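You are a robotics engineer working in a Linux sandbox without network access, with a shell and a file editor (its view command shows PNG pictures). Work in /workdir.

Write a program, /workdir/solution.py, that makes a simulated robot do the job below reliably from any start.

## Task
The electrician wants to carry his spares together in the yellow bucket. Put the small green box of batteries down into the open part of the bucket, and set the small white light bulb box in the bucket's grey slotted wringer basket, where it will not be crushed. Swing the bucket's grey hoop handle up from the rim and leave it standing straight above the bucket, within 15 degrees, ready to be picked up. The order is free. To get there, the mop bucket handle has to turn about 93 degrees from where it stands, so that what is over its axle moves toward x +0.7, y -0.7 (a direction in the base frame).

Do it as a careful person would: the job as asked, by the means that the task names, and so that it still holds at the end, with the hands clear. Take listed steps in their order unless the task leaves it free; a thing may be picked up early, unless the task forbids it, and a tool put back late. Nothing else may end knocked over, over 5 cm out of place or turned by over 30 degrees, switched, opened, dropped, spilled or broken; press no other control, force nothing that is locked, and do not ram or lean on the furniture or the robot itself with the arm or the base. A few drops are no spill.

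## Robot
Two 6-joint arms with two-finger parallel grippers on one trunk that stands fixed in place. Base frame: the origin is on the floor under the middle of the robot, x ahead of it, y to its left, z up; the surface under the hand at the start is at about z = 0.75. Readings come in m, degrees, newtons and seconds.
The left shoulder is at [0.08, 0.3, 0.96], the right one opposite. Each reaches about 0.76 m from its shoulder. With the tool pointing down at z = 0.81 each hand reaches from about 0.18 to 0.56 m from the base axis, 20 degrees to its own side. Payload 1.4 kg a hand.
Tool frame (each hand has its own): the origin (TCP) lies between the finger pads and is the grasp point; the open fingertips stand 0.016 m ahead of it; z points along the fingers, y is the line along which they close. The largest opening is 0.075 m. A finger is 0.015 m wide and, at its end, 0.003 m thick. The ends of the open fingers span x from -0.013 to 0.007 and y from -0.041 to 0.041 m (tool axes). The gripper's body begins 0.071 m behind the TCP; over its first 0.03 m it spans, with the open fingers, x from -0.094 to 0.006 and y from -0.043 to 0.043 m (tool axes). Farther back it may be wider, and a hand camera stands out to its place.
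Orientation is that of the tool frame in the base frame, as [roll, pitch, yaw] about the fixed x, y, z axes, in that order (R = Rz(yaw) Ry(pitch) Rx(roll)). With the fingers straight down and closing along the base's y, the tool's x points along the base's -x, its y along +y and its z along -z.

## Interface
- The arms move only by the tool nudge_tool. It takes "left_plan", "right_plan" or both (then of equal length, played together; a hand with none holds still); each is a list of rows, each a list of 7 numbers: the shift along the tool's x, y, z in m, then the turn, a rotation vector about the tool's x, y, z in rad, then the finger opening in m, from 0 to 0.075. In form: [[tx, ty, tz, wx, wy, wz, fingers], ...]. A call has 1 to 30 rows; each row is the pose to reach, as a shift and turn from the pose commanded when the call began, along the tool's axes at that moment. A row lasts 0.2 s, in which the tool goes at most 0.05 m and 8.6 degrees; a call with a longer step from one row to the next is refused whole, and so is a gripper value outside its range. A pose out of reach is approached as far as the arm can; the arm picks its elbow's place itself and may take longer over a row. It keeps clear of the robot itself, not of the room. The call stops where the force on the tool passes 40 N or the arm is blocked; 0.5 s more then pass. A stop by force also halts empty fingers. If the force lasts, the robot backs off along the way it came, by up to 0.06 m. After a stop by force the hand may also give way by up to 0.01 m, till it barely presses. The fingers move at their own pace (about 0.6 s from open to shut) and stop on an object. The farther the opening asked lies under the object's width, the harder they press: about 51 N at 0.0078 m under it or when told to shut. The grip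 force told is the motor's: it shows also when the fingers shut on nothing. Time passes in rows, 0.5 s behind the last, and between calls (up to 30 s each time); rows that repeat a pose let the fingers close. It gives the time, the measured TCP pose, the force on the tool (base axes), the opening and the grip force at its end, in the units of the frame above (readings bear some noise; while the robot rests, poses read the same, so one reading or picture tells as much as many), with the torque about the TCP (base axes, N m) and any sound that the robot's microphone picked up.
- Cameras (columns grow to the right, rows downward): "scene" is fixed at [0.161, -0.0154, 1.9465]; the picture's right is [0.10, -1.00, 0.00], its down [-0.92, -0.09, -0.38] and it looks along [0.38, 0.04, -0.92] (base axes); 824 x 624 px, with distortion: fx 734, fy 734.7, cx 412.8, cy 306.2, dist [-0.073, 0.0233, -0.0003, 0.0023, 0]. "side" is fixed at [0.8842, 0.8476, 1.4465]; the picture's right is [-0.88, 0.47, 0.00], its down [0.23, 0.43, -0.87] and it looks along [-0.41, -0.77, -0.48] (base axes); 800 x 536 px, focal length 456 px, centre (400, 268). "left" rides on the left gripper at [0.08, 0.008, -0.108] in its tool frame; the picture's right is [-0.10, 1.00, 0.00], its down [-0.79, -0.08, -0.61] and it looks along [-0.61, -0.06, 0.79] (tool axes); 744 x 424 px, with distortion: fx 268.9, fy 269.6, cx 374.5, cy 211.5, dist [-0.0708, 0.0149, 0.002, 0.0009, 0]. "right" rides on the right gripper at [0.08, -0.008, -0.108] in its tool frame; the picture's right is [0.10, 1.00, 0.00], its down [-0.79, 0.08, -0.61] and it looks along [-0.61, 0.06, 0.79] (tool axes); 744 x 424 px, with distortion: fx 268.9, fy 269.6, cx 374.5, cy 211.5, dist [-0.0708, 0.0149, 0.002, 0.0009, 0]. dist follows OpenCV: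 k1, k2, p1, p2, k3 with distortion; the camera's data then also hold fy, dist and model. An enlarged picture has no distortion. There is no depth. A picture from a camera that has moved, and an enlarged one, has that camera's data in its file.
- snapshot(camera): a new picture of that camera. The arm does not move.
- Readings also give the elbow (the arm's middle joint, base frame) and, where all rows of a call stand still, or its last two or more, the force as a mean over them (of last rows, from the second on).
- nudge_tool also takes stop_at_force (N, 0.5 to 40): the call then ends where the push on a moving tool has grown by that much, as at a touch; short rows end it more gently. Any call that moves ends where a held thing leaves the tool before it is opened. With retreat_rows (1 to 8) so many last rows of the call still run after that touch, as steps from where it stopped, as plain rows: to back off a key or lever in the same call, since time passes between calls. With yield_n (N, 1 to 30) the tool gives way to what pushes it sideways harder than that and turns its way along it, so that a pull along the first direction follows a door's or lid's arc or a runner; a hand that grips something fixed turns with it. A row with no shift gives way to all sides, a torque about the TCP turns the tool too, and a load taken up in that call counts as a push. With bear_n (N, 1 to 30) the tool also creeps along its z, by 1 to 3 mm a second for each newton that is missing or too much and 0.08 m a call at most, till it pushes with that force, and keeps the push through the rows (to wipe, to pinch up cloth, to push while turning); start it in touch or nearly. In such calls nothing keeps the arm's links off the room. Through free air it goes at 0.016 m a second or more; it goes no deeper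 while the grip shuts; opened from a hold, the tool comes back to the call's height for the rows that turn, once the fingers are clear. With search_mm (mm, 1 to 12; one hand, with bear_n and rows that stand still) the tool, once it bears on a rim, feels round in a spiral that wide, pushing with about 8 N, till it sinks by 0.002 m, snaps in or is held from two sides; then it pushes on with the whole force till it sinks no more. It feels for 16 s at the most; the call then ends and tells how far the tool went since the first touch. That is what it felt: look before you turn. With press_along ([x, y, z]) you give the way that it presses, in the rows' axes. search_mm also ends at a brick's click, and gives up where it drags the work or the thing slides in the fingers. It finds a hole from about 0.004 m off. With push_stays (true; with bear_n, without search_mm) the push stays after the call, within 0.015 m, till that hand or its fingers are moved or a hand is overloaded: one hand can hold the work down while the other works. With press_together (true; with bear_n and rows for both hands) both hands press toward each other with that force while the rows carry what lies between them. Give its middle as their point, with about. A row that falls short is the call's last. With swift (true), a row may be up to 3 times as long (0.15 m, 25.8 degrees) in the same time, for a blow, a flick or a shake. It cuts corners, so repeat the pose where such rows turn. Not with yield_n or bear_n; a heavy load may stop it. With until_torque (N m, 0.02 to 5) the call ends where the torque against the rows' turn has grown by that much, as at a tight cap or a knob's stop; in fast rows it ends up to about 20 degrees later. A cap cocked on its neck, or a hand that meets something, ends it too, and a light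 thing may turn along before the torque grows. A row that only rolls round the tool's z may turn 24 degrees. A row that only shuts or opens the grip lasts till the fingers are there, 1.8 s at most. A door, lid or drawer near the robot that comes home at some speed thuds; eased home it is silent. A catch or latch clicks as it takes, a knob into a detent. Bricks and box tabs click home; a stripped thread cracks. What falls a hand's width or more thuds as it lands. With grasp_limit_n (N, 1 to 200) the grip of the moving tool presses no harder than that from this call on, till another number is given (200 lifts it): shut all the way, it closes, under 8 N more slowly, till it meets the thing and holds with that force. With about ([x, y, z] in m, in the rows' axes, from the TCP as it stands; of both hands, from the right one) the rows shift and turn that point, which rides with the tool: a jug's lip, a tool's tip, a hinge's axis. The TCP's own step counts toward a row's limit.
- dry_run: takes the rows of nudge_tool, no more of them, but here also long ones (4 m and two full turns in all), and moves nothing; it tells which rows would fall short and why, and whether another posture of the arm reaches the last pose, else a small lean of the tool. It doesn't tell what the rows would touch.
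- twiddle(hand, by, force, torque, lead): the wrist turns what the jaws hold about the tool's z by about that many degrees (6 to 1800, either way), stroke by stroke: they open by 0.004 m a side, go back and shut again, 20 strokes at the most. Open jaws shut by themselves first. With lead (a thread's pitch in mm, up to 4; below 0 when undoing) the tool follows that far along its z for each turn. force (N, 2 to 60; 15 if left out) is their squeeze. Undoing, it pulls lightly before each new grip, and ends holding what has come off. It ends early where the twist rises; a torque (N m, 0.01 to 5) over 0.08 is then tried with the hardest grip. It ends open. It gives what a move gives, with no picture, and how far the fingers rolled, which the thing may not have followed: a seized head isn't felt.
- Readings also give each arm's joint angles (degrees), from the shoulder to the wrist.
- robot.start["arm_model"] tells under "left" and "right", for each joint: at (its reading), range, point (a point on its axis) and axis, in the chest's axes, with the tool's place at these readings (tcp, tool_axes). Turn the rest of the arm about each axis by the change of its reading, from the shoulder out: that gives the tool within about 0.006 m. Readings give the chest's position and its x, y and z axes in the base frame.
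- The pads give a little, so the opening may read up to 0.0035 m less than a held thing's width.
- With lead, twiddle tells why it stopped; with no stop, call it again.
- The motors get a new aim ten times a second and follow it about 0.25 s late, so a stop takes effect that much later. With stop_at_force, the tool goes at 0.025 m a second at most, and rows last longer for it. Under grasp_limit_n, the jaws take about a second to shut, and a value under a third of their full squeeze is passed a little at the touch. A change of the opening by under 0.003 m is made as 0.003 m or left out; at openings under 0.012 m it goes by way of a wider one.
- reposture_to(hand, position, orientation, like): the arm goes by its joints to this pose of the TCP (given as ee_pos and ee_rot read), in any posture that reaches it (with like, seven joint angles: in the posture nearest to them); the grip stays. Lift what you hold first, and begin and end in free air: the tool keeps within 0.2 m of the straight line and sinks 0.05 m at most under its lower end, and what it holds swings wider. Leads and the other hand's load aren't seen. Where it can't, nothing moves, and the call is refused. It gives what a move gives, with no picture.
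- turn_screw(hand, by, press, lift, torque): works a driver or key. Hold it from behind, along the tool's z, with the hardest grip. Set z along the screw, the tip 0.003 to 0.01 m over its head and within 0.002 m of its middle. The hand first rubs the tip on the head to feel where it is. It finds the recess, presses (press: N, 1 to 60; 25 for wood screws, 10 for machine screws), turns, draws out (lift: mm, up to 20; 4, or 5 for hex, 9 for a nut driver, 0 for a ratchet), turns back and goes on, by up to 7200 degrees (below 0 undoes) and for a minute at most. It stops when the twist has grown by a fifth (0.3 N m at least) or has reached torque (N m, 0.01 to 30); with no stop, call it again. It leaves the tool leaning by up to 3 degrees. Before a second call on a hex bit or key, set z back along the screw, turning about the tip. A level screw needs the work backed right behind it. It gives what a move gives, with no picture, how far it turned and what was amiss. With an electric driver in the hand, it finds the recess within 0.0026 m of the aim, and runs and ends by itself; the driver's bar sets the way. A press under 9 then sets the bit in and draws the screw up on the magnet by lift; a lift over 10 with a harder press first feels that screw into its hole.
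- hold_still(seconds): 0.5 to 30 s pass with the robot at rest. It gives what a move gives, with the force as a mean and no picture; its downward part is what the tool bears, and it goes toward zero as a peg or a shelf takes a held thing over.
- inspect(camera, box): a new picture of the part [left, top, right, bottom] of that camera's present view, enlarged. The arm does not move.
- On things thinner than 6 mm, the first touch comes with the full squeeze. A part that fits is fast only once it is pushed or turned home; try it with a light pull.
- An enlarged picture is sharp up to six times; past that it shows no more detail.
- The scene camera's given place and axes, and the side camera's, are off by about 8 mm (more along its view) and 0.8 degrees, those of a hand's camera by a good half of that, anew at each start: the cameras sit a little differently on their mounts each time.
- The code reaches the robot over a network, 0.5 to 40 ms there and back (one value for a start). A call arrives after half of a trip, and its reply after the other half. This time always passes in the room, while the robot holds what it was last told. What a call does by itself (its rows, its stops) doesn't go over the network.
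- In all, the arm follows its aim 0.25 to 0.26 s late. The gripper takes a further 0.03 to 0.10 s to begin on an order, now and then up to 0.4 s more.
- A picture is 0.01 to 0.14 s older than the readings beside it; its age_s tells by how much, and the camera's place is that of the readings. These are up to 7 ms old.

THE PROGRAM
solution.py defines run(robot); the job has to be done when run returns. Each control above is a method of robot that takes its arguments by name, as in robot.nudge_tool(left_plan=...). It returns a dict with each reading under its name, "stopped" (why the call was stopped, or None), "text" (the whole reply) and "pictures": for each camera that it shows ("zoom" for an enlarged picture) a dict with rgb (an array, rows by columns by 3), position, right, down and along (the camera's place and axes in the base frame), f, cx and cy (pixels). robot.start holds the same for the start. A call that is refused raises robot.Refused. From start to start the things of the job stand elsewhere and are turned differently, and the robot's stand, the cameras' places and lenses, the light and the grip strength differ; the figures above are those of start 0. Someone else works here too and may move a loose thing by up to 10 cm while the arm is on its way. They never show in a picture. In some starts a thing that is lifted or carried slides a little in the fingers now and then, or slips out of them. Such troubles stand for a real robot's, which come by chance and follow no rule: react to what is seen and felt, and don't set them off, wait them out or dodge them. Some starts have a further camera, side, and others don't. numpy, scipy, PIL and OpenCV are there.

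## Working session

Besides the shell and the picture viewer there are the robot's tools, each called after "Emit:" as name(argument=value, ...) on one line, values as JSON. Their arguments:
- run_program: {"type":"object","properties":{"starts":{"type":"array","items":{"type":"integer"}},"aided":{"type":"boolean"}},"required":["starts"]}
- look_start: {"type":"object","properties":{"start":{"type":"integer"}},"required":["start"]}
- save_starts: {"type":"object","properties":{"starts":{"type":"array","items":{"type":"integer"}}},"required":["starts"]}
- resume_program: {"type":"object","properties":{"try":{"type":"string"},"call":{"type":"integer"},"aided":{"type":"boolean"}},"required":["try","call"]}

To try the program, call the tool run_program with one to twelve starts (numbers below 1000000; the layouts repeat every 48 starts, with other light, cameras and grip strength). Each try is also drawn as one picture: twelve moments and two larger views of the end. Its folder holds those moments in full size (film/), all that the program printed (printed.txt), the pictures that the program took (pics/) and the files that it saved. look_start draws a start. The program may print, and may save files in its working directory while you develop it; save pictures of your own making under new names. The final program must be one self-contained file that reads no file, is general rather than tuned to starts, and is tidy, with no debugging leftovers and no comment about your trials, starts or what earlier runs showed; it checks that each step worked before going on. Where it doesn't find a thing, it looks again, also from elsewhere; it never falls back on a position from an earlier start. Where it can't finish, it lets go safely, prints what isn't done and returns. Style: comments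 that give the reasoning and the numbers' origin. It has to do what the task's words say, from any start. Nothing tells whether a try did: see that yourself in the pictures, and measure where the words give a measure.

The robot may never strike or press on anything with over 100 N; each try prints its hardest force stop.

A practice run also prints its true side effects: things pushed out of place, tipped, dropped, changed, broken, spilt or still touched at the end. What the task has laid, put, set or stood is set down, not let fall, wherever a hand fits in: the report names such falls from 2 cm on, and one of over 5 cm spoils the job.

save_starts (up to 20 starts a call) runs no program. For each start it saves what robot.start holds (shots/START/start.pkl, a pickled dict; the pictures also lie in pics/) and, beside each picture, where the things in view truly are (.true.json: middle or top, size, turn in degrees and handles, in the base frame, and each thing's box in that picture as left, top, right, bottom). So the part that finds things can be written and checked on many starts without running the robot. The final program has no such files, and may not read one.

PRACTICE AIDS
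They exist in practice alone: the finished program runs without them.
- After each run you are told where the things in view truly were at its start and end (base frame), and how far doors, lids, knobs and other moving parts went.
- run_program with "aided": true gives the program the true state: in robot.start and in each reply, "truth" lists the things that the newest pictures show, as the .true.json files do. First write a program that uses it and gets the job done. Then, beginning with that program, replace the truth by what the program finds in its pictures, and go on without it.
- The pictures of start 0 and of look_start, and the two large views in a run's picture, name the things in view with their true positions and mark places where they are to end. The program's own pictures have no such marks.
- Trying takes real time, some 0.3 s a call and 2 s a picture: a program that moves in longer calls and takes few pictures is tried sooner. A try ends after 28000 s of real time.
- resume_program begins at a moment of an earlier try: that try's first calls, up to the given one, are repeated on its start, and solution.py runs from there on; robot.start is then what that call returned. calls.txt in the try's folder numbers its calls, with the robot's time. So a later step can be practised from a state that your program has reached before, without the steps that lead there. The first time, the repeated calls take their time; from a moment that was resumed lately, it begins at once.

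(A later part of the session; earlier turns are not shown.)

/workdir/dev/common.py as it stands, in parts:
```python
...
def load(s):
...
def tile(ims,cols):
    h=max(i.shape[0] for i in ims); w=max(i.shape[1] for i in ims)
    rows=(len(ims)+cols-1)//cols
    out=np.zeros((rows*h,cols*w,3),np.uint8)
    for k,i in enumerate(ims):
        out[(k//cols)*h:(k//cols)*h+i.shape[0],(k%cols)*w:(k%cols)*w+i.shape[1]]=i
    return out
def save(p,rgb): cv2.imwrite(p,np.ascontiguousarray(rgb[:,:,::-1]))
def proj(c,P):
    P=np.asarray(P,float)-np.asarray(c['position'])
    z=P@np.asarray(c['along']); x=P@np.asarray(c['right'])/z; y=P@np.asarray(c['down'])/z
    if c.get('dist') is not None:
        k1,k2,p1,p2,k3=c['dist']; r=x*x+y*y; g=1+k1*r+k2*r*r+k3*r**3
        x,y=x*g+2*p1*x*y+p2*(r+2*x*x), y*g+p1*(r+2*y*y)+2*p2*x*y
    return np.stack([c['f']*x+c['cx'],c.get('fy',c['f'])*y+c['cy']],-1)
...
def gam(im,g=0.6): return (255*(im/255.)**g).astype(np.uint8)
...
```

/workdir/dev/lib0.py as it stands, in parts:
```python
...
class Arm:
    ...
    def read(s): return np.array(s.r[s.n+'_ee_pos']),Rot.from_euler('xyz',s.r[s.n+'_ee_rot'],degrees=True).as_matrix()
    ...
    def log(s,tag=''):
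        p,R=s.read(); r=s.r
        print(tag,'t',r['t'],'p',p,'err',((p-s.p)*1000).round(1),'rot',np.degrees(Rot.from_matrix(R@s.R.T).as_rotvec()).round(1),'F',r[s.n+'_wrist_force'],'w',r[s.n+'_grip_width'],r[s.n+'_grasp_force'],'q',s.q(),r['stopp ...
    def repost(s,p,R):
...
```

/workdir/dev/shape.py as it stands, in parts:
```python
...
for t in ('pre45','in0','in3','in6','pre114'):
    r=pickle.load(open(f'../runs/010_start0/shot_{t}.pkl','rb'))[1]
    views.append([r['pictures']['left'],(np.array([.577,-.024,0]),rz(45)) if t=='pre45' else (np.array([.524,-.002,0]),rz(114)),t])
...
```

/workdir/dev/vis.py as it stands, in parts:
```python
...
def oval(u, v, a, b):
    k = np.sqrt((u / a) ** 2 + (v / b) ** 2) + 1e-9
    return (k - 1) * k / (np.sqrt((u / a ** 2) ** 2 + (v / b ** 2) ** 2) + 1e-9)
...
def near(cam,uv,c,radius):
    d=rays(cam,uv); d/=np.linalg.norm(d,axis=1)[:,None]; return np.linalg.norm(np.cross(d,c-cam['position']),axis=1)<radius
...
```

View /workdir/dev/a.png

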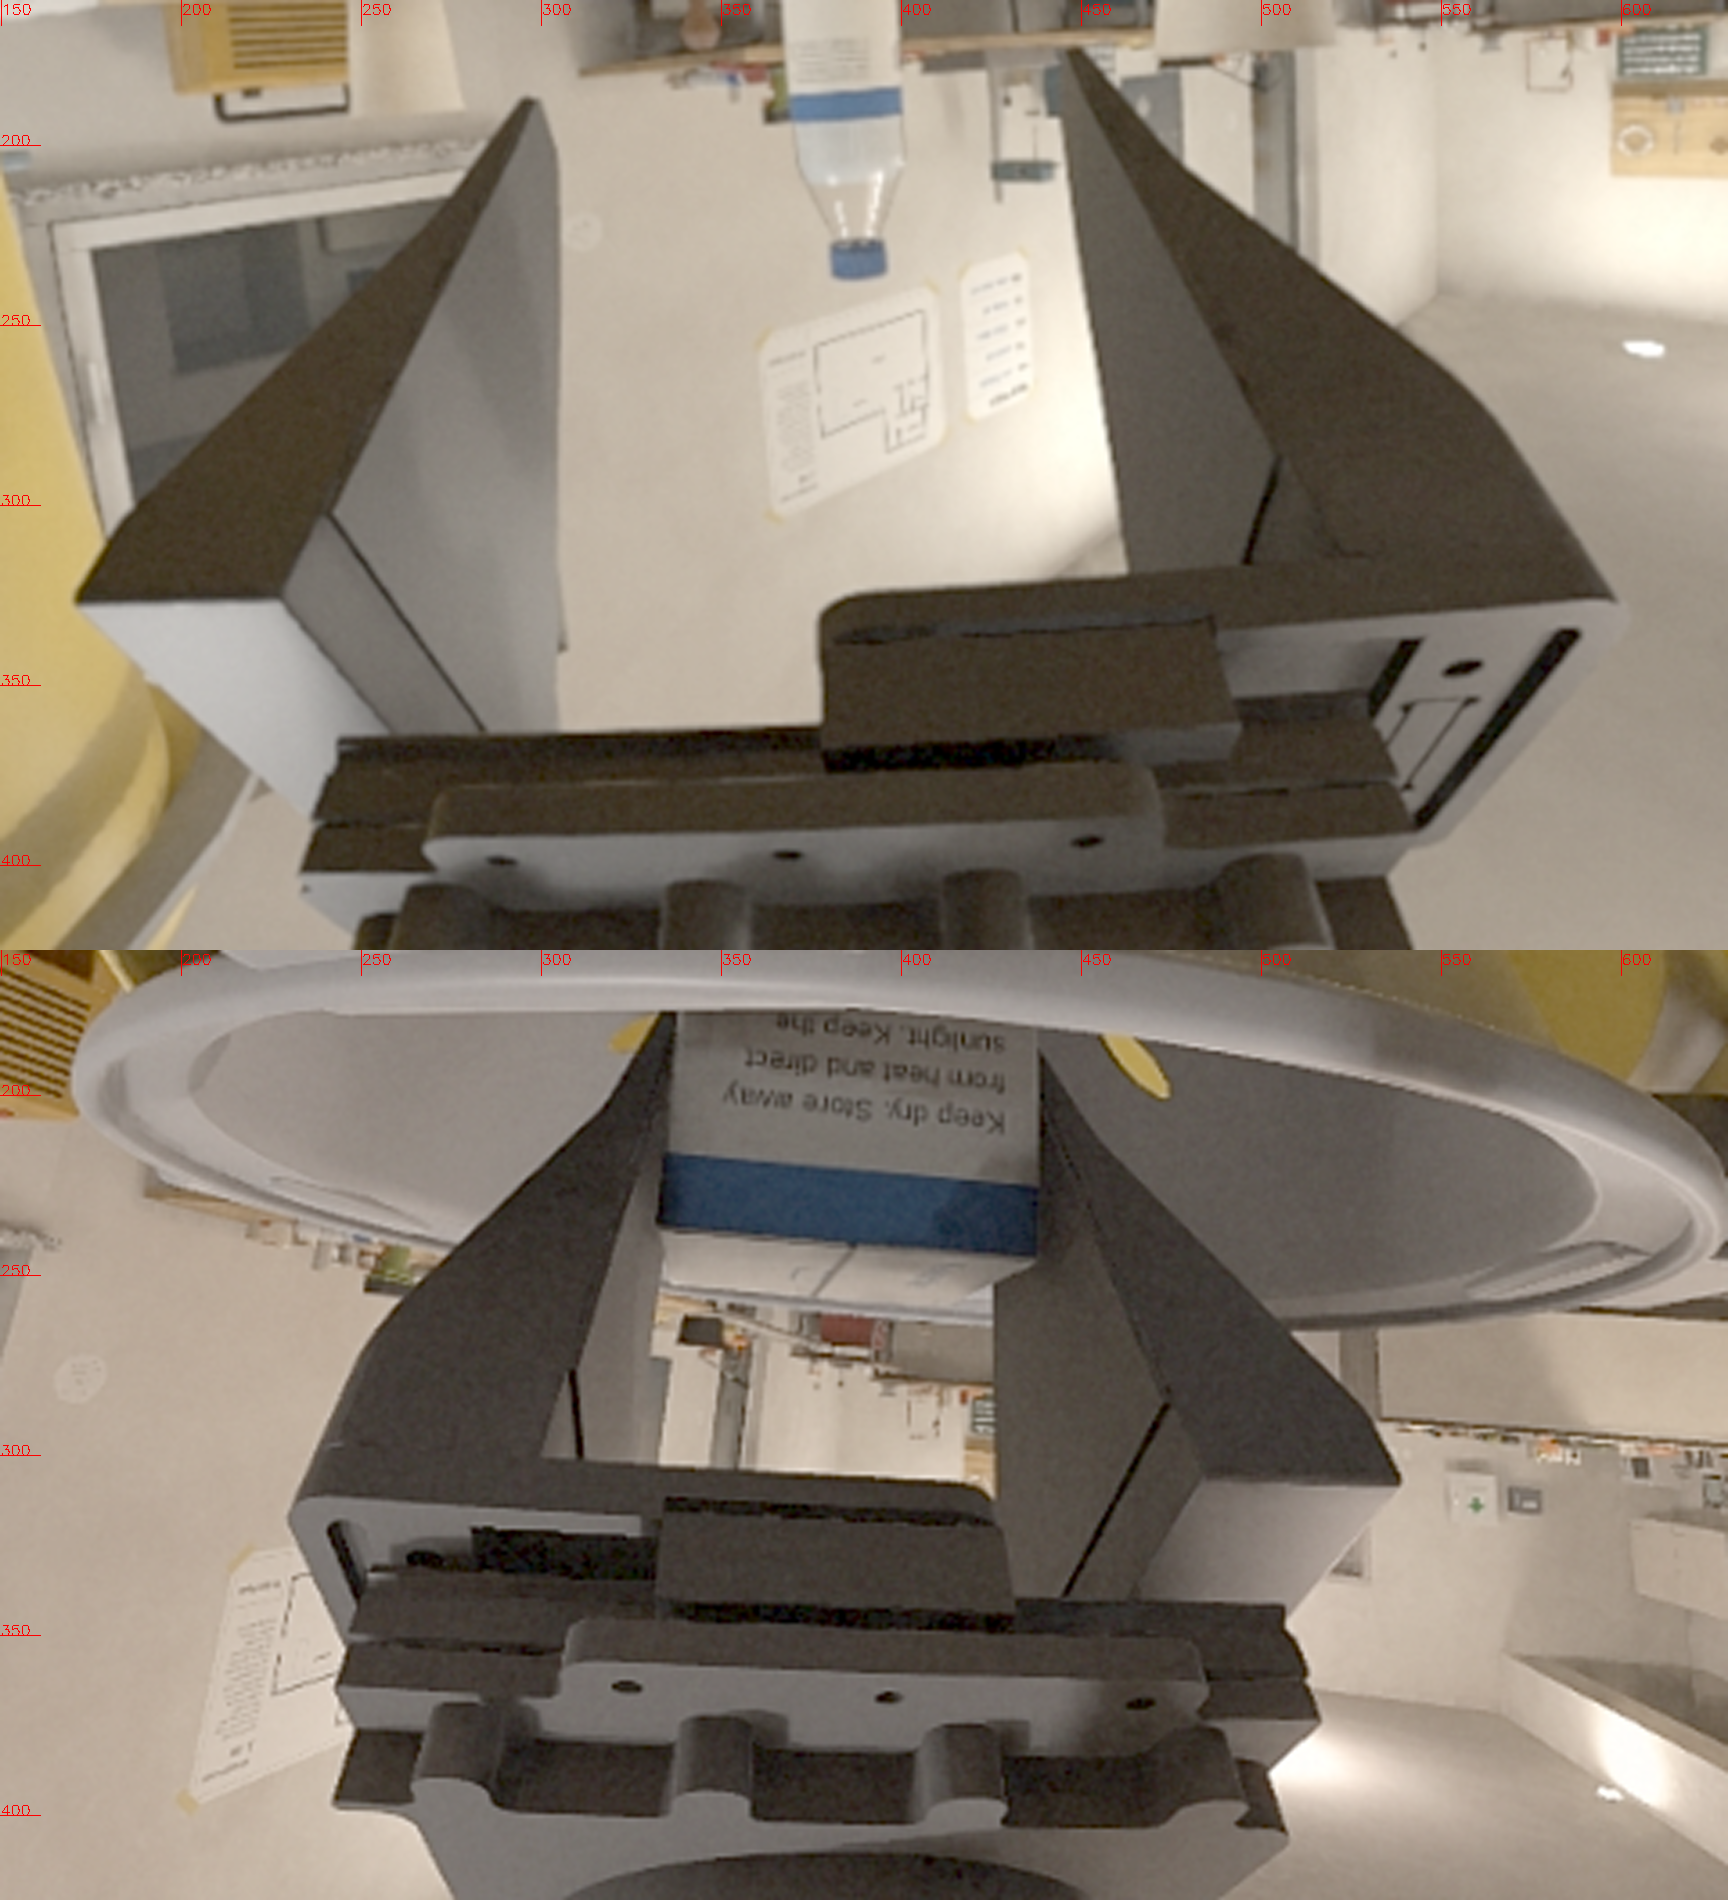

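```bash
mkdir -p /workdir/dev/src && cd /workdir/dev && cat > src/a_base.py <<'E'
import cv2
import numpy as np
from scipy.spatial import cKDTree
from scipy.spatial.transform import Rotation

# ---------------------------------------------------------------- geometry
# Poses are 4x4 matrices; lengths are in m and angles in degrees.

UP = np.array([0.0, 0.0, 1.0])


def pose(position=(0, 0, 0), rotation=np.eye(3)):
    out = np.eye(4)
    out[:3, :3], out[:3, 3] = rotation, position
    return out


def shift(x=0.0, y=0.0, z=0.0):
    return pose((x, y, z))


def turn(axis, degrees):
    i, j = {"x": (1, 2), "y": (2, 0), "z": (0, 1)}[axis]
    c, s = np.cos(np.radians(degrees)), np.sin(np.radians(degrees))
    out = np.eye(4)
    out[i, i], out[i, j], out[j, i], out[j, j] = c, -s, s, c
    return out


def nudged(step):
    """The pose of a shift (m) and a rotation vector (rad)."""
    return pose(step[:3], Rotation.from_rotvec(step[3:]).as_matrix())


def step_of(a):
    return np.r_[a[:3, 3], Rotation.from_matrix(a[:3, :3]).as_rotvec()]


def inverse(a):
    return pose(-a[:3, :3].T @ a[:3, 3], a[:3, :3].T)


def apply(a, points):
    return np.asarray(points) @ a[:3, :3].T + a[:3, 3]


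def unit(v):
    return v / (np.linalg.norm(v, axis=-1, keepdims=True) + 1e-12)


def heading(v):
    return np.degrees(np.arctan2(v[1], v[0]))


def wrap(degrees, period=360):
    return (degrees + period / 2) % period - period / 2


def standing(place):
    """The pose of a thing at place = (x, y, yaw); its z is the base frame's."""
    return shift(place[0], place[1]) @ turn("z", place[2])

E
cat > src/b_vision.py <<'E'

# ---------------------------------------------------------------- pictures

def sample(image, uv):
    """The image's values at the points uv, interpolated."""
    flat = np.asarray(uv, np.float32).reshape(-1, 2)
    # cv2.remap takes maps of limited size only, so fold the list into rows.
    folded = np.resize(flat, (len(flat) // 1000 + 1, 1000, 2))
    out = cv2.remap(image, folded, None, cv2.INTER_LINEAR, borderMode=cv2.BORDER_REPLICATE)
    return out.reshape(-1, *image.shape[2:])[:len(flat)].reshape(*np.shape(uv)[:-1], *image.shape[2:])


def yellowness(colour):
    """About 0.3 on the bucket and under 0.15 on wood; a ratio, so that shade does not change it."""
    r, g, b = np.moveaxis(colour, -1, 0)
    return (np.minimum(r, g) - b - 0.5 * np.abs(g - 0.8 * r)) / (r + g + 10)


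class Edges:
    """Edge points of a picture with their normals, searchable by place and direction."""
    BINS = 16

    def __init__(self, uv, normal, size):
        self.uv, self.normal, self.size, self.fields = uv, normal, size, None

    def distance(self, uv, normal):
        """Pixels from each of uv to the nearest edge that faces about the same way."""
        height, width = self.size
        if self.fields is None:
            self.fields = np.empty((self.BINS, height, width), np.float32)
            for k in range(self.BINS):
                angle = 2 * np.pi * k / self.BINS
                col, row = self.uv[self.normal @ [np.cos(angle), np.sin(angle)] > 0.94].round().astype(int).T
                free = np.ones(self.size, np.uint8)
                free[row, col] = 0
                self.fields[k] = np.minimum(cv2.distanceTransform(free, cv2.DIST_L2, 3), 99)
        k = np.round(np.arctan2(normal[:, 1], normal[:, 0]) / (2 * np.pi) * self.BINS).astype(int) % self.BINS
        col, row = np.moveaxis(uv.round().astype(int), -1, 0)
        return self.fields[k, row.clip(0, height - 1), col.clip(0, width - 1)]

    def offset(self, uv, normal, reach):
        """Pixels along each normal to the nearest like edge; 99 where there is none within reach."""
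        if not len(self.uv) or not len(uv):
            return np.full(len(uv), 99.0)
        weight = 2.2 * reach  # so that a normal which is 26 degrees off is out of reach
        tree = cKDTree(np.hstack([self.uv, weight * self.normal]), balanced_tree=False)
        far, k = tree.query(np.hstack([uv, weight * normal]))
        return np.where(far < reach, ((self.uv[k] - uv) * normal).sum(1), 99.0)


class Picture:
    """One camera picture: its lens, its told pose and its edges."""

    def __init__(self, data):
        self.colour = cv2.GaussianBlur(np.asarray(data["rgb"], np.float32), (0, 0), 1.0)
        self.size = self.colour.shape[:2]
        self.focal = np.array([data["f"], data.get("fy") or data["f"]])
        self.centre = np.array([data["cx"], data["cy"]])
        self.dist = np.zeros(5) if data.get("dist") is None else np.array(data["dist"], float)
        axes = np.array([data["right"], data["down"], data["along"]], float).T
        self.pose = pose(data["position"], Rotation.from_matrix(axes).as_matrix())
        self.hidden = np.zeros(self.size, np.uint8)
        uv, normal = self.find_edges()
        self.plain = Edges(np.vstack([uv, uv]), np.vstack([normal, -normal]), self.size)
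        # Yellow edges have their normals pointing out of the yellow.
        back, front = (yellowness(sample(self.colour, uv + d * normal)) for d in (-3, 3))
        keep = (np.maximum(back, front) > 0.17) & (np.minimum(back, front) < 0.21) & (np.abs(back - front) > 0.06)
        self.yellow = Edges(uv[keep], (normal * np.sign(back - front)[:, None])[keep], self.size)

    def find_edges(self):
        """Ridges of the colour gradient, placed between pixels by a parabola."""
        gx, gy = (cv2.Sobel(self.colour, cv2.CV_32F, k, 1 - k, scale=1 / 8) for k in (1, 0))
        xx, yy, xy = (gx * gx).sum(2), (gy * gy).sum(2), (gx * gy).sum(2)
        strength = np.sqrt((xx + yy + np.hypot(xx - yy, 2 * xy)) / 2)
        # Most of a picture is flat, so the median gradient is its grain.
        row, col = np.nonzero(strength[3:-3, 3:-3] > max(1.5, 2 * np.median(strength)))
        row, col = row + 3, col + 3
        angle = 0.5 * np.arctan2(2 * xy[row, col], xx[row, col] - yy[row, col])
        uv, normal = np.stack([col, row], 1).astype(float), np.stack([np.cos(angle), np.sin(angle)], 1)
        low, mid, high = sample(strength, uv - normal), strength[row, col], sample(strength, uv + normal)
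        k = (mid > low) & (mid >= high)
        return uv[k] + normal[k] * (0.5 * (low - high)[k] / (low + high - 2 * mid)[k])[:, None], normal[k]

    def distort(self, xy):
        k1, k2, p1, p2, k3 = self.dist
        x, y = xy[..., 0], xy[..., 1]
        r = x * x + y * y
        gain = 1 + r * (k1 + r * (k2 + r * k3))
        return np.stack([x * gain + 2 * p1 * x * y + p2 * (r + 2 * x * x),
                         y * gain + 2 * p2 * x * y + p1 * (r + 2 * y * y)], -1)

    def project(self, points):
        """Pixels of points in the camera's frame."""
        xy = points[..., :2] / np.maximum(points[..., 2:], 0.005)
        return self.distort(xy.clip(-3, 3)) * self.focal + self.centre

    def rays(self, uv):
        """Directions in the camera's frame of the pixels uv."""
        xy = seen = (np.asarray(uv) - self.centre) / self.focal
        for _ in range(10):
            xy = xy + seen - self.distort(xy)
        return np.concatenate([xy, np.ones_like(xy[..., :1])], -1)

    def shows(self, uv):
        height, width = self.size
        col, row = np.moveaxis(uv.round().astype(int), -1, 0)
        inside = (col > 4) & (col < width - 5) & (row > 4) & (row < height - 5)
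        return inside & (self.hidden[row.clip(0, height - 1), col.clip(0, width - 1)] == 0)


# ---------------------------------------------------------------- shapes

UNSURE, YELLOW, GREY = -1, 1, 2  # labels of faces; an edge next to an UNSURE face is not used


def grid_faces(grid):
    return np.stack([grid[:-1, :-1], grid[:-1, 1:], grid[1:, 1:], grid[1:, :-1]], 2).reshape(-1, 4, 3)


def patch(corners, n=6):
    """A four-cornered patch as n by n faces."""
    a, b, c, d = np.asarray(corners, float)
    s, t = np.meshgrid(*[np.linspace(0, 1, n + 1)] * 2)
    s, t = s[..., None], t[..., None]
    return grid_faces((1 - t) * (a + s * (b - a)) + t * (d + s * (c - d)))


def cuboid(low, high, n=6):
    """The six sides of a box, each as n by n faces."""
    corners = np.array([[x, y, z] for x in (low[0], high[0]) for y in (low[1], high[1]) for z in (low[2], high[2])])
    sides = ((0, 1, 3, 2), (4, 5, 7, 6), (0, 1, 5, 4), (2, 3, 7, 6), (0, 2, 6, 4), (1, 3, 7, 5))
    return [patch(corners[list(side)], n) for side in sides]


def swept(profile, centre=0.0, arc=360, n=48):
    """A profile of (half length, half width, height) swept round an oval."""
    a, b, z = np.asarray(profile, float).T[..., None]
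    t = np.radians(np.linspace(0, arc, n + 1))
    return grid_faces(np.stack([centre + a * np.cos(t), b * np.sin(t), z + 0 * t], -1))


class Shape:
    """A rigid thing as small labelled faces, of which it tells the outline that a camera sees."""

    def __init__(self, parts):
        self.faces = np.concatenate([faces for faces, _ in parts])
        self.labels = np.concatenate([np.full(len(faces), label) for faces, label in parts])
        self.middles = (self.faces + np.roll(self.faces, -1, 1)).reshape(-1, 3) / 2
        keys = np.column_stack([(self.middles + 1e-7).round(5), self.labels.repeat(4)])
        _, self.first, self.shared = np.unique(keys, axis=0, return_index=True, return_inverse=True)

    def draw(self, picture, view):
        """Which face each pixel shows (-1 for none), painted from far to near."""
        points = apply(view, self.faces)
        corners = (16 * picture.project(points)).round().astype(np.int32)
        far = np.linalg.norm(points.mean(1), axis=1)
        image = np.full(picture.size, -1, np.int32)
        for k in np.argsort(-far):
            if points[k, :, 2].min() > 0.005:
                cv2.fillConvexPoly(image, corners[k], int(k), cv2.LINE_8, 4)
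        return image, far

    def outline(self, picture, view):
        """Points of the visible outline, their normals in the picture, and which of them bound yellow."""
        image, far = self.draw(picture, view)
        corners = picture.project(apply(view, self.faces))
        along = np.roll(corners, -1, 1) - corners
        outward = unit(along[..., ::-1] * [1, -1])
        outward *= np.sign((outward * (corners + along / 2 - corners.mean(1, keepdims=True))).sum(2, keepdims=True))
        # The faces at an edge lie on both sides of it within a surface, and on one side at an outline.
        normal = np.zeros((len(self.first), 2))
        np.add.at(normal, self.shared.ravel(), outward.reshape(-1, 2))
        points, face = self.middles[self.first], self.first // 4
        uv = picture.project(apply(view, points))
        keep = (np.linalg.norm(normal, axis=1) > 0.5) & picture.shows(uv) & (apply(view, points)[:, 2] > 0.02)
        points, face, uv, normal = points[keep], face[keep], uv[keep], unit(normal[keep])
        inner, outer = (image[tuple((uv + d * normal).round().astype(int).T[::-1])] for d in (-1.5, 2.5))
        own, beyond = self.labels[face], np.where(outer < 0, 0, self.labels[outer])
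        keep = ((inner >= 0) & (self.labels[inner] == own) & (far[inner] > far[face] - 0.02) & (beyond != own)
                & ((outer < 0) | (far[outer] > far[face] - 0.005)) & (own != UNSURE) & (beyond != UNSURE))
        normal[beyond == YELLOW] *= -1
        return points[keep], normal[keep], ((own == YELLOW) | (beyond == YELLOW))[keep]


def search(shape, picture, view, spread, rng):
    """The step of a shape's pose, of covariance spread, that lays its outline best on the edges.

    Random poses are drawn, and drawn again round the best of them, with an ever sharper measure.
    """
    points, normal, yellow = shape.outline(picture, view)
    if len(points) < 10:
        return np.zeros(6)
    k = rng.permutation(len(points))[:130]
    points, normal, yellow = points[k], normal[k], yellow[k]
    # Colour makes a yellow edge far less likely to be mistaken than a plain one.
    weights = np.where(yellow, 3.0, 1.0) / np.where(yellow, 3.0, 1.0).sum()
    values, vectors = np.linalg.eigh(spread)
    root = vectors * np.sqrt(values.clip(0))
    draws = rng.normal(size=(3000, 6))
    for blur, scatter in ((7, 0.4), (5, 0.25), (3.5, 0.14), (2.5, 0.07), (2, 0)):
        steps = draws @ root.T
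        moved = points @ Rotation.from_rotvec(steps[:, 3:]).as_matrix().transpose(0, 2, 1) + steps[:, None, :3]
        uv = picture.project(apply(view, moved))
        far = np.empty(uv.shape[:2])
        for edges, k in ((picture.yellow, yellow), (picture.plain, ~yellow)):
            if k.any():
                far[:, k] = edges.distance(uv[:, k], normal[k])
        merit = 1 / (1 + (far / blur) ** 2) @ weights - 0.003 * (draws ** 2).sum(1)
        best = draws[np.argsort(-merit)[:40]]
        draws = np.vstack([best, best.repeat(25, 0) + scatter * rng.normal(size=(1000, 6))])
    return root @ best[0]


def derivative(view_of, x):
    """How a shape's pose steps, in its own frame, with each of the unknowns x."""
    back = inverse(view_of(x))
    return np.stack([step_of(back @ view_of(x + 1e-5 * e)) for e in np.eye(len(x))], 1) / 1e-5


def offsets(picture, uv, normal, yellow, reach):
    out = np.empty(len(uv))
    for edges, k in ((picture.yellow, yellow), (picture.plain, ~yellow)):
        out[k] = edges.offset(uv[k], normal[k], reach)
    return out


def fit(shape, picture, view_of, mean, cov, tries=2):
    """Fits unknowns x, on which the shape's pose view_of(x) before the camera depends, to the edges.

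    mean and cov are what is known of x beforehand. Returns the share of the outline that
    then lies within 1.5 pixels of an edge, and the new mean and cov.
    """
    rng = np.random.default_rng(0)
    start = derivative(view_of, mean)
    spread = start @ cov @ start.T
    prior = np.linalg.inv(cov)
    best = 0.0, mean, cov
    for _ in range(tries):
        step = search(shape, picture, view_of(mean), spread, rng)
        x = mean + cov @ start.T @ np.linalg.solve(spread + 1e-10 * np.eye(6), step)
        for k, reach in enumerate((8, 8, 6, 4, 4, 3, 3, 3)):
            view = view_of(x)
            if k % 2 == 0:
                points, normal, yellow = shape.outline(picture, view)
                slope = derivative(view_of, x)
            if len(points) < 20:
                break
            uv = picture.project(apply(view, points))
            off = offsets(picture, uv, normal, yellow, reach)
            jac = np.stack([((picture.project(apply(view @ nudged(1e-5 * e), points)) - uv) * normal).sum(1)
                            for e in np.eye(6)], 1) @ slope / 1e-5
            # Neighbouring points err together: count the outline as 60 measures of reach / 4 pixels.
            weight = 60 / max(len(off), 60) / (reach / 4) ** 2 / (1 + (2.5 * off / reach) ** 2) ** 2 * (off < 99)
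            information = jac.T @ (jac * weight[:, None]) + prior
            x = x + np.linalg.solve(information, jac.T @ (weight * off) - prior @ (x - mean))
        else:
            share = np.mean(np.abs(off) < 1.5)
            if share > best[0]:
                best = share, x, np.linalg.inv(information)
    return best

E
cat > lib.py <<'E'
import glob,pickle,time
import numpy as np
exec(''.join(open(f).read() for f in sorted(glob.glob('/workdir/dev/src/*.py'))))
from common import load,tile,save,gam
np.set_printoptions(suppress=True,linewidth=220,precision=4)
def tool(r,h): return pose(r[h+'_ee_pos'],Rotation.from_euler('xyz',r[h+'_ee_rot'],degrees=True).as_matrix())
def shot(run,tag):
    a,r=pickle.load(open(f'/workdir/runs/{run}/shot_{tag}.pkl','rb')); k,c=list(r['pictures'].items())[0]; return a,k,c,r
def overlay(pic,shape,view,box=None,scale=2,im=None):
    P,n,y=shape.outline(pic,view); uv=pic.project(apply(view,P)); off=offsets(pic,uv,n,y,4)
    if box is None: box=[0,0,pic.size[1],pic.size[0]]
    box=[max(0,int(b)) for b in box]
    if im is None: im=cv2.resize(gam(pic.colour.clip(0,255),.65)[box[1]:box[3],box[0]:box[2]],None,fx=scale,fy=scale,interpolation=cv2.INTER_CUBIC)
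    for q,o in zip((uv-box[:2]+.5)*scale-.5,off):
        cv2.circle(im,(int(round(q[0])),int(round(q[1]))),2 if scale>=2 else 1,(0,255,0) if abs(o)<1.5 else (255,0,255) if o>50 else (255,0,0) if o>0 else (0,0,255),-1)
    return im
E
cat > handfit.py <<'E'
from lib import *
from scipy.optimize import least_squares
# nominal left mount
st,_=load(0)
M=np.mean([inverse(tool(load(s)[0],'left'))@Picture(load(s)[0]['pictures']['left']).pose for s in range(0,48,4)],0); print(M)
a,k,c,_=shot('011_start18','bat1'); pic=Picture(c); M18=M@shift(0,0,.007)
def back(uv,axis,val):
    d=M18[:3,:3]@pic.rays(np.array(uv,float)); o=M18[:3,3]; return o+d*(val-o[axis])/d[axis]
for n,uv,ax,v in [('At_i',(299,188),1,-.0375),('Ai1',(304,202),1,-.0375),('Ai2',(304.5,340),1,-.0375),('Abi',(228,325.5),1,-.0375),('Bt',(444,176),1,.0375),('Bi2',(463,318),1,.0375),('Bbi',(520,314),1,.0375),
  ('Ato',(295,187),0,.003),('A1',(272,216),0,.003),('A2',(185,302),0,.003),('A3',(171.5,326),0,.003),('Bto',(448,173),0,.003),('B1',(477,205),0,.003),('B2',(560,266),0,.003),('B3',(599,326),0,.003),('bar0',(385,325),0,.003),('bar1',(462,319),0,.003),('rail0',(243,364),0,-.002),('rail1',(377,361),0,-.002)]:
    print(n,back(uv,ax,v))
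E
python3 handfit.py
```

```text
[[-0.0977 -0.7873 -0.6088  0.0795]
 [ 0.9952 -0.0772 -0.0599  0.0079]
 [ 0.0001 -0.6117  0.7911 -0.1078]
 [ 0.      0.      0.      1.    ]]
At_i [ 0.0065 -0.0375  0.0112]
Ai1 [-0.0028 -0.0375  0.012 ]
Ai2 [-0.0446 -0.0375 -0.0409]
Abi [ 0.0136 -0.0375 -0.0662]
Bt [-0.0009  0.0375  0.0231]
Bi2 [-0.0437  0.0375 -0.0344]
Bbi [ 0.0123  0.0375 -0.0664]
Ato [ 0.003  -0.0423  0.0184]
A1 [ 0.003  -0.0476 -0.0057]
A2 [ 0.003  -0.0654 -0.0508]
A3 [ 0.003  -0.0651 -0.0597]
Bto [0.003  0.0386 0.0194]
B1 [ 0.003   0.0449 -0.0094]
B2 [ 0.003   0.0618 -0.0453]
B3 [ 0.003   0.0614 -0.0664]
bar0 [ 0.003   0.0034 -0.0618]
bar1 [ 0.003   0.0254 -0.0613]
rail0 [-0.002  -0.0388 -0.0695]
rail1 [-0.002   0.0005 -0.0696]
```

```bash
cd /workdir/dev && cat > handfit.py <<'E'
from lib import *
from scipy.optimize import least_squares
from scipy.sparse import lil_matrix
def mount(sg):
    al=unit(np.array([-.6092,-.06*sg,.7908])); r=unit(np.array([-.098*sg,.995,0])); r=unit(r-al*(r@al))
    return pose((.08,.008*sg,-.108),np.stack([r,np.cross(al,r),al],1))
# vertices: x, thickness, z, side(-1,0,1)
V0=np.array([[.003,0,.016],[.003,.003,.016],[.003,.009,-.007],[.003,.026,-.05],[.003,.026,-.062],[.005,0,-.062],[-.005,0,.014],[-.045,0,-.04],
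 [.003,0,.016],[.003,.003,.016],[.003,.009,-.008],[.003,.025,-.046],[.003,.025,-.065],[.005,0,-.062],[-.005,0,.014],[-.044,0,-.036],
 [.003,-.032,-.0615],[.003,-.013,-.0615],[-.002,-.036,-.0695],[-.002,-.005,-.0695]])
side=np.array([-1]*8+[1]*10+[0,0])
SEG=[(1,2),(2,3),(3,4),(4,5),(6,7),(0,6),(9,10),(10,11),(11,12),(14,15),(16,17),(18,19)]
views=[]; ids={}
def add(key,h,c,w):
    ids.setdefault((key,h),len(ids)); p=Picture(c); p.colour=p.colour.astype(np.uint8); views.append((ids[key,h],1 if h=='left' else -1,p,w))
for s in range(48):
    st,_=load(s)
    for h in('left','right'): add(s,h,st['pictures'][h],.075)
for s,run,tags in ((22,'011_start22','bat0 bat1 v0 v2 v4 hoop0 bulb0 bulb4 bulb6'),(18,'011_start18','bat0 bat1 v0 v2 v4 hoop0 bulb0 bulb4 bulb6'),(0,'010_start0','in0 pre45 pre114 grip45')):
    for t in tags.split():
        a,k,c,_=shot(run,t); add(s,k,c,a[k+'_grip_width'])
N=len(ids); T=np.linspace(.12,.88,8)
def pts(V,sg,w):
    P=V.copy(); P[:,1]=np.where(side==0,V[:,1],side*(w/2+V[:,1]))*sg
    A=P[[a for a,b in SEG]]; B=P[[b for a,b in SEG]]
    return (A[:,None]+(B-A)[:,None]*T[:,None]).reshape(-1,3),np.repeat(B-A,len(T),0)
def proj(V,e,sg,p,w):
    P,D=pts(V,sg,w); view=inverse(mount(sg)@nudged(e)); uv=p.project(apply(view,P)); d=unit(p.project(apply(view,P+1e-3*D))-uv)
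    return uv,d[:,::-1]*[1,-1]
E=np.zeros((N,6)); V=V0.copy(); sig=np.array([.004,.004,.006,.008,.008,.008])
rng=np.random.default_rng(0)
def coarse(V):
  for i in range(N):
    vs=[v for v in views if v[0]==i][:3]; m=np.zeros(6); s=sig*[1,1,1,.01,.01,.01]
    for blur in (8,5,3,2):
        X=m+s*rng.normal(size=(1500,6)); sc=0
        for _,sg,p,w in vs:
            P,D=pts(V,sg,w); _,n=proj(V,m,sg,p,w); Q=apply(inverse(mount(sg)),P)[None]-X[:,None,:3]
            sc=sc+(1/(1+(p.plain.distance(p.project(Q),n)/blur)**2)).mean(1)
        m=X[np.argmax(sc)]; s=s*.45
    E[i]=m
    for v in vs: v[2].plain.fields=None
vs=np.full(V.shape,.004); vs[[0,5,6,7,8,13,14,15],1]=1e-5; vs[[0,1,8,9],2]=1e-4
for it,reach in enumerate((10,8,6,8,6,4,4,3,3)):
    if it in(0,3): coarse(V)
    H=np.zeros((V.size+6*N,)*2); g=np.zeros(len(H)); sh=[]
    for i,sg,p,w in views:
        uv,n=proj(V,E[i],sg,p,w); off=p.plain.offset(uv,n,reach); wt=(off<99)/(1+(2.5*off/reach)**2)**2/(reach/4)**2*.3; sh.append((np.abs(off)<1.5).mean())
        J=[((proj(V+1e-6*d.reshape(V.shape),E[i],sg,p,w)[0]-uv)*n).sum(1)/1e-6 for d in np.eye(V.size)]+[((proj(V,E[i]+1e-6*d,sg,p,w)[0]-uv)*n).sum(1)/1e-6 for d in np.eye(6)]
        J=np.array(J).T; k=np.r_[np.arange(V.size),V.size+6*i+np.arange(6)]; H[np.ix_(k,k)]+=J.T@(J*wt[:,None]); g[k]+=J.T@(wt*off)
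    pr=np.r_[vs.ravel(),np.tile(sig,N)]**-2; H+=np.diag(pr); g-=pr*np.r_[(V-V0).ravel(),E.ravel()]
    d=np.linalg.solve(H,g); V=V+d[:V.size].reshape(V.shape); E=E+d[V.size:].reshape(N,6)
    print(reach,np.percentile(sh,[0,10,50,90]),E.mean(0),E.std(0),flush=True)
print(V.round(4).tolist())
for k in ((22,'left'),(18,'left'),(0,'left'),(22,'right'),(18,'right'),(41,'left')): print(k,E[ids[k]])
pickle.dump((V,E,ids),open('hand.pkl','wb'))
ims=[]
for i,sg,p,w in [views[k] for k in (0,3,97,101,103,106,110,117)]:
    im=gam(p.colour,.55).copy(); uv,n=proj(V,E[i],sg,p,w); off=p.plain.offset(uv,n,4); im=cv2.resize(im[150:400,150:620],None,fx=2,fy=2)
    for q,o in zip((uv-150+.5)*2-.5,off): cv2.circle(im,(int(round(q[0])),int(round(q[1]))),2,(0,255,0) if abs(o)<1.5 else (255,0,0),-1)
    ims.append(im)
save('a.png',tile(ims,2))
E
time timeout 550 python3 handfit.py
```

```text
10 [0.4583 0.5906 0.6875 0.7812] [0.0001 0.0001 0.0008 0.     0.0007 0.0011] [0.0026 0.0027 0.0055 0.0014 0.0016 0.0019]
8 [0.6042 0.8615 0.9062 0.9615] [0.0001 0.0001 0.0009 0.     0.001  0.0019] [0.0026 0.0027 0.0055 0.0018 0.0018 0.0025]
6 [0.6146 0.8646 0.9271 0.9688] [0.0001 0.0001 0.0009 0.     0.0011 0.0022] [0.0026 0.0027 0.0055 0.0022 0.002  0.003 ]
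8 [0.6042 0.875  0.9375 0.9719] [0.0001 0.0001 0.0009 0.     0.0009 0.0014] [0.0026 0.0027 0.0055 0.0016 0.0017 0.0023]
6 [0.6042 0.8854 0.9479 0.9792] [0.0001 0.0001 0.001  0.     0.0011 0.0015] [0.0027 0.0027 0.0055 0.0021 0.002  0.003 ]
4 [0.5729 0.8719 0.9479 0.9688] [0.     0.0001 0.001  0.     0.0014 0.0014] [0.0027 0.0027 0.0055 0.0028 0.0022 0.0036]
4 [0.5625 0.875  0.9375 0.9688] [0.     0.0001 0.001  0.     0.0014 0.0013] [0.0027 0.0027 0.0055 0.0029 0.0022 0.0038]
3 [0.5417 0.8615 0.9167 0.9688] [-0.      0.0001  0.0011  0.      0.0016  0.0012] [0.0027 0.0027 0.0055 0.0033 0.0023 0.004 ]
3 [0.5417 0.8615 0.9167 0.9688] [-0.      0.0001  0.0011  0.      0.0016  0.0011] [0.0027 0.0027 0.0055 0.0033 0.0024 0.0041]
[[0.004, 0.0, 0.016], [0.0058, 0.003, 0.016], [0.0062, 0.0075, -0.0121], [0.0066, 0.0246, -0.054], [0.0067, 0.0246, -0.0618], [0.0066, -0.0, -0.0617], [-0.0076, 0.0, 0.015], [-0.0454, 0.0, -0.0397], [0.003, 0.0, 0.016], [0.0051, 0.0031, 0.016], [0.006, 0.0073, -0.0114], [0.0053, 0.0237, -0.0491], [0.0039, 0.0249, -0.0651], [0.005, 0.0, -0.062], [-0.0078, 0.0, 0.0158], [-0.0411, 0.0, -0.0378], [0.0069, -0.032, -0.064], [0.0069, -0.013, -0.0641], [0.0006, -0.0358, -0.0711], [-0.0009, -0.0049, -0.0703]]
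(22, 'left') [ 0.0039 -0.0006 -0.0091  0.0007  0.0053 -0.0021]
(18, 'left') [ 0.0017  0.0004  0.0061  0.005  -0.0046  0.0055]
(0, 'left') [ 0.0026 -0.0028 -0.0009 -0.0029  0.0018  0.0025]
(22, 'right') [ 0.      0.0019  0.0044 -0.0037  0.0051  0.0015]
(18, 'right') [-0.006   0.0024 -0.003   0.004   0.0054  0.0022]
(41, 'left') [ 0.0023  0.0015  0.0001 -0.004   0.0033  0.001 ]
real	0m41.777s
user	0m40.570s
sys	0m1.327s
```

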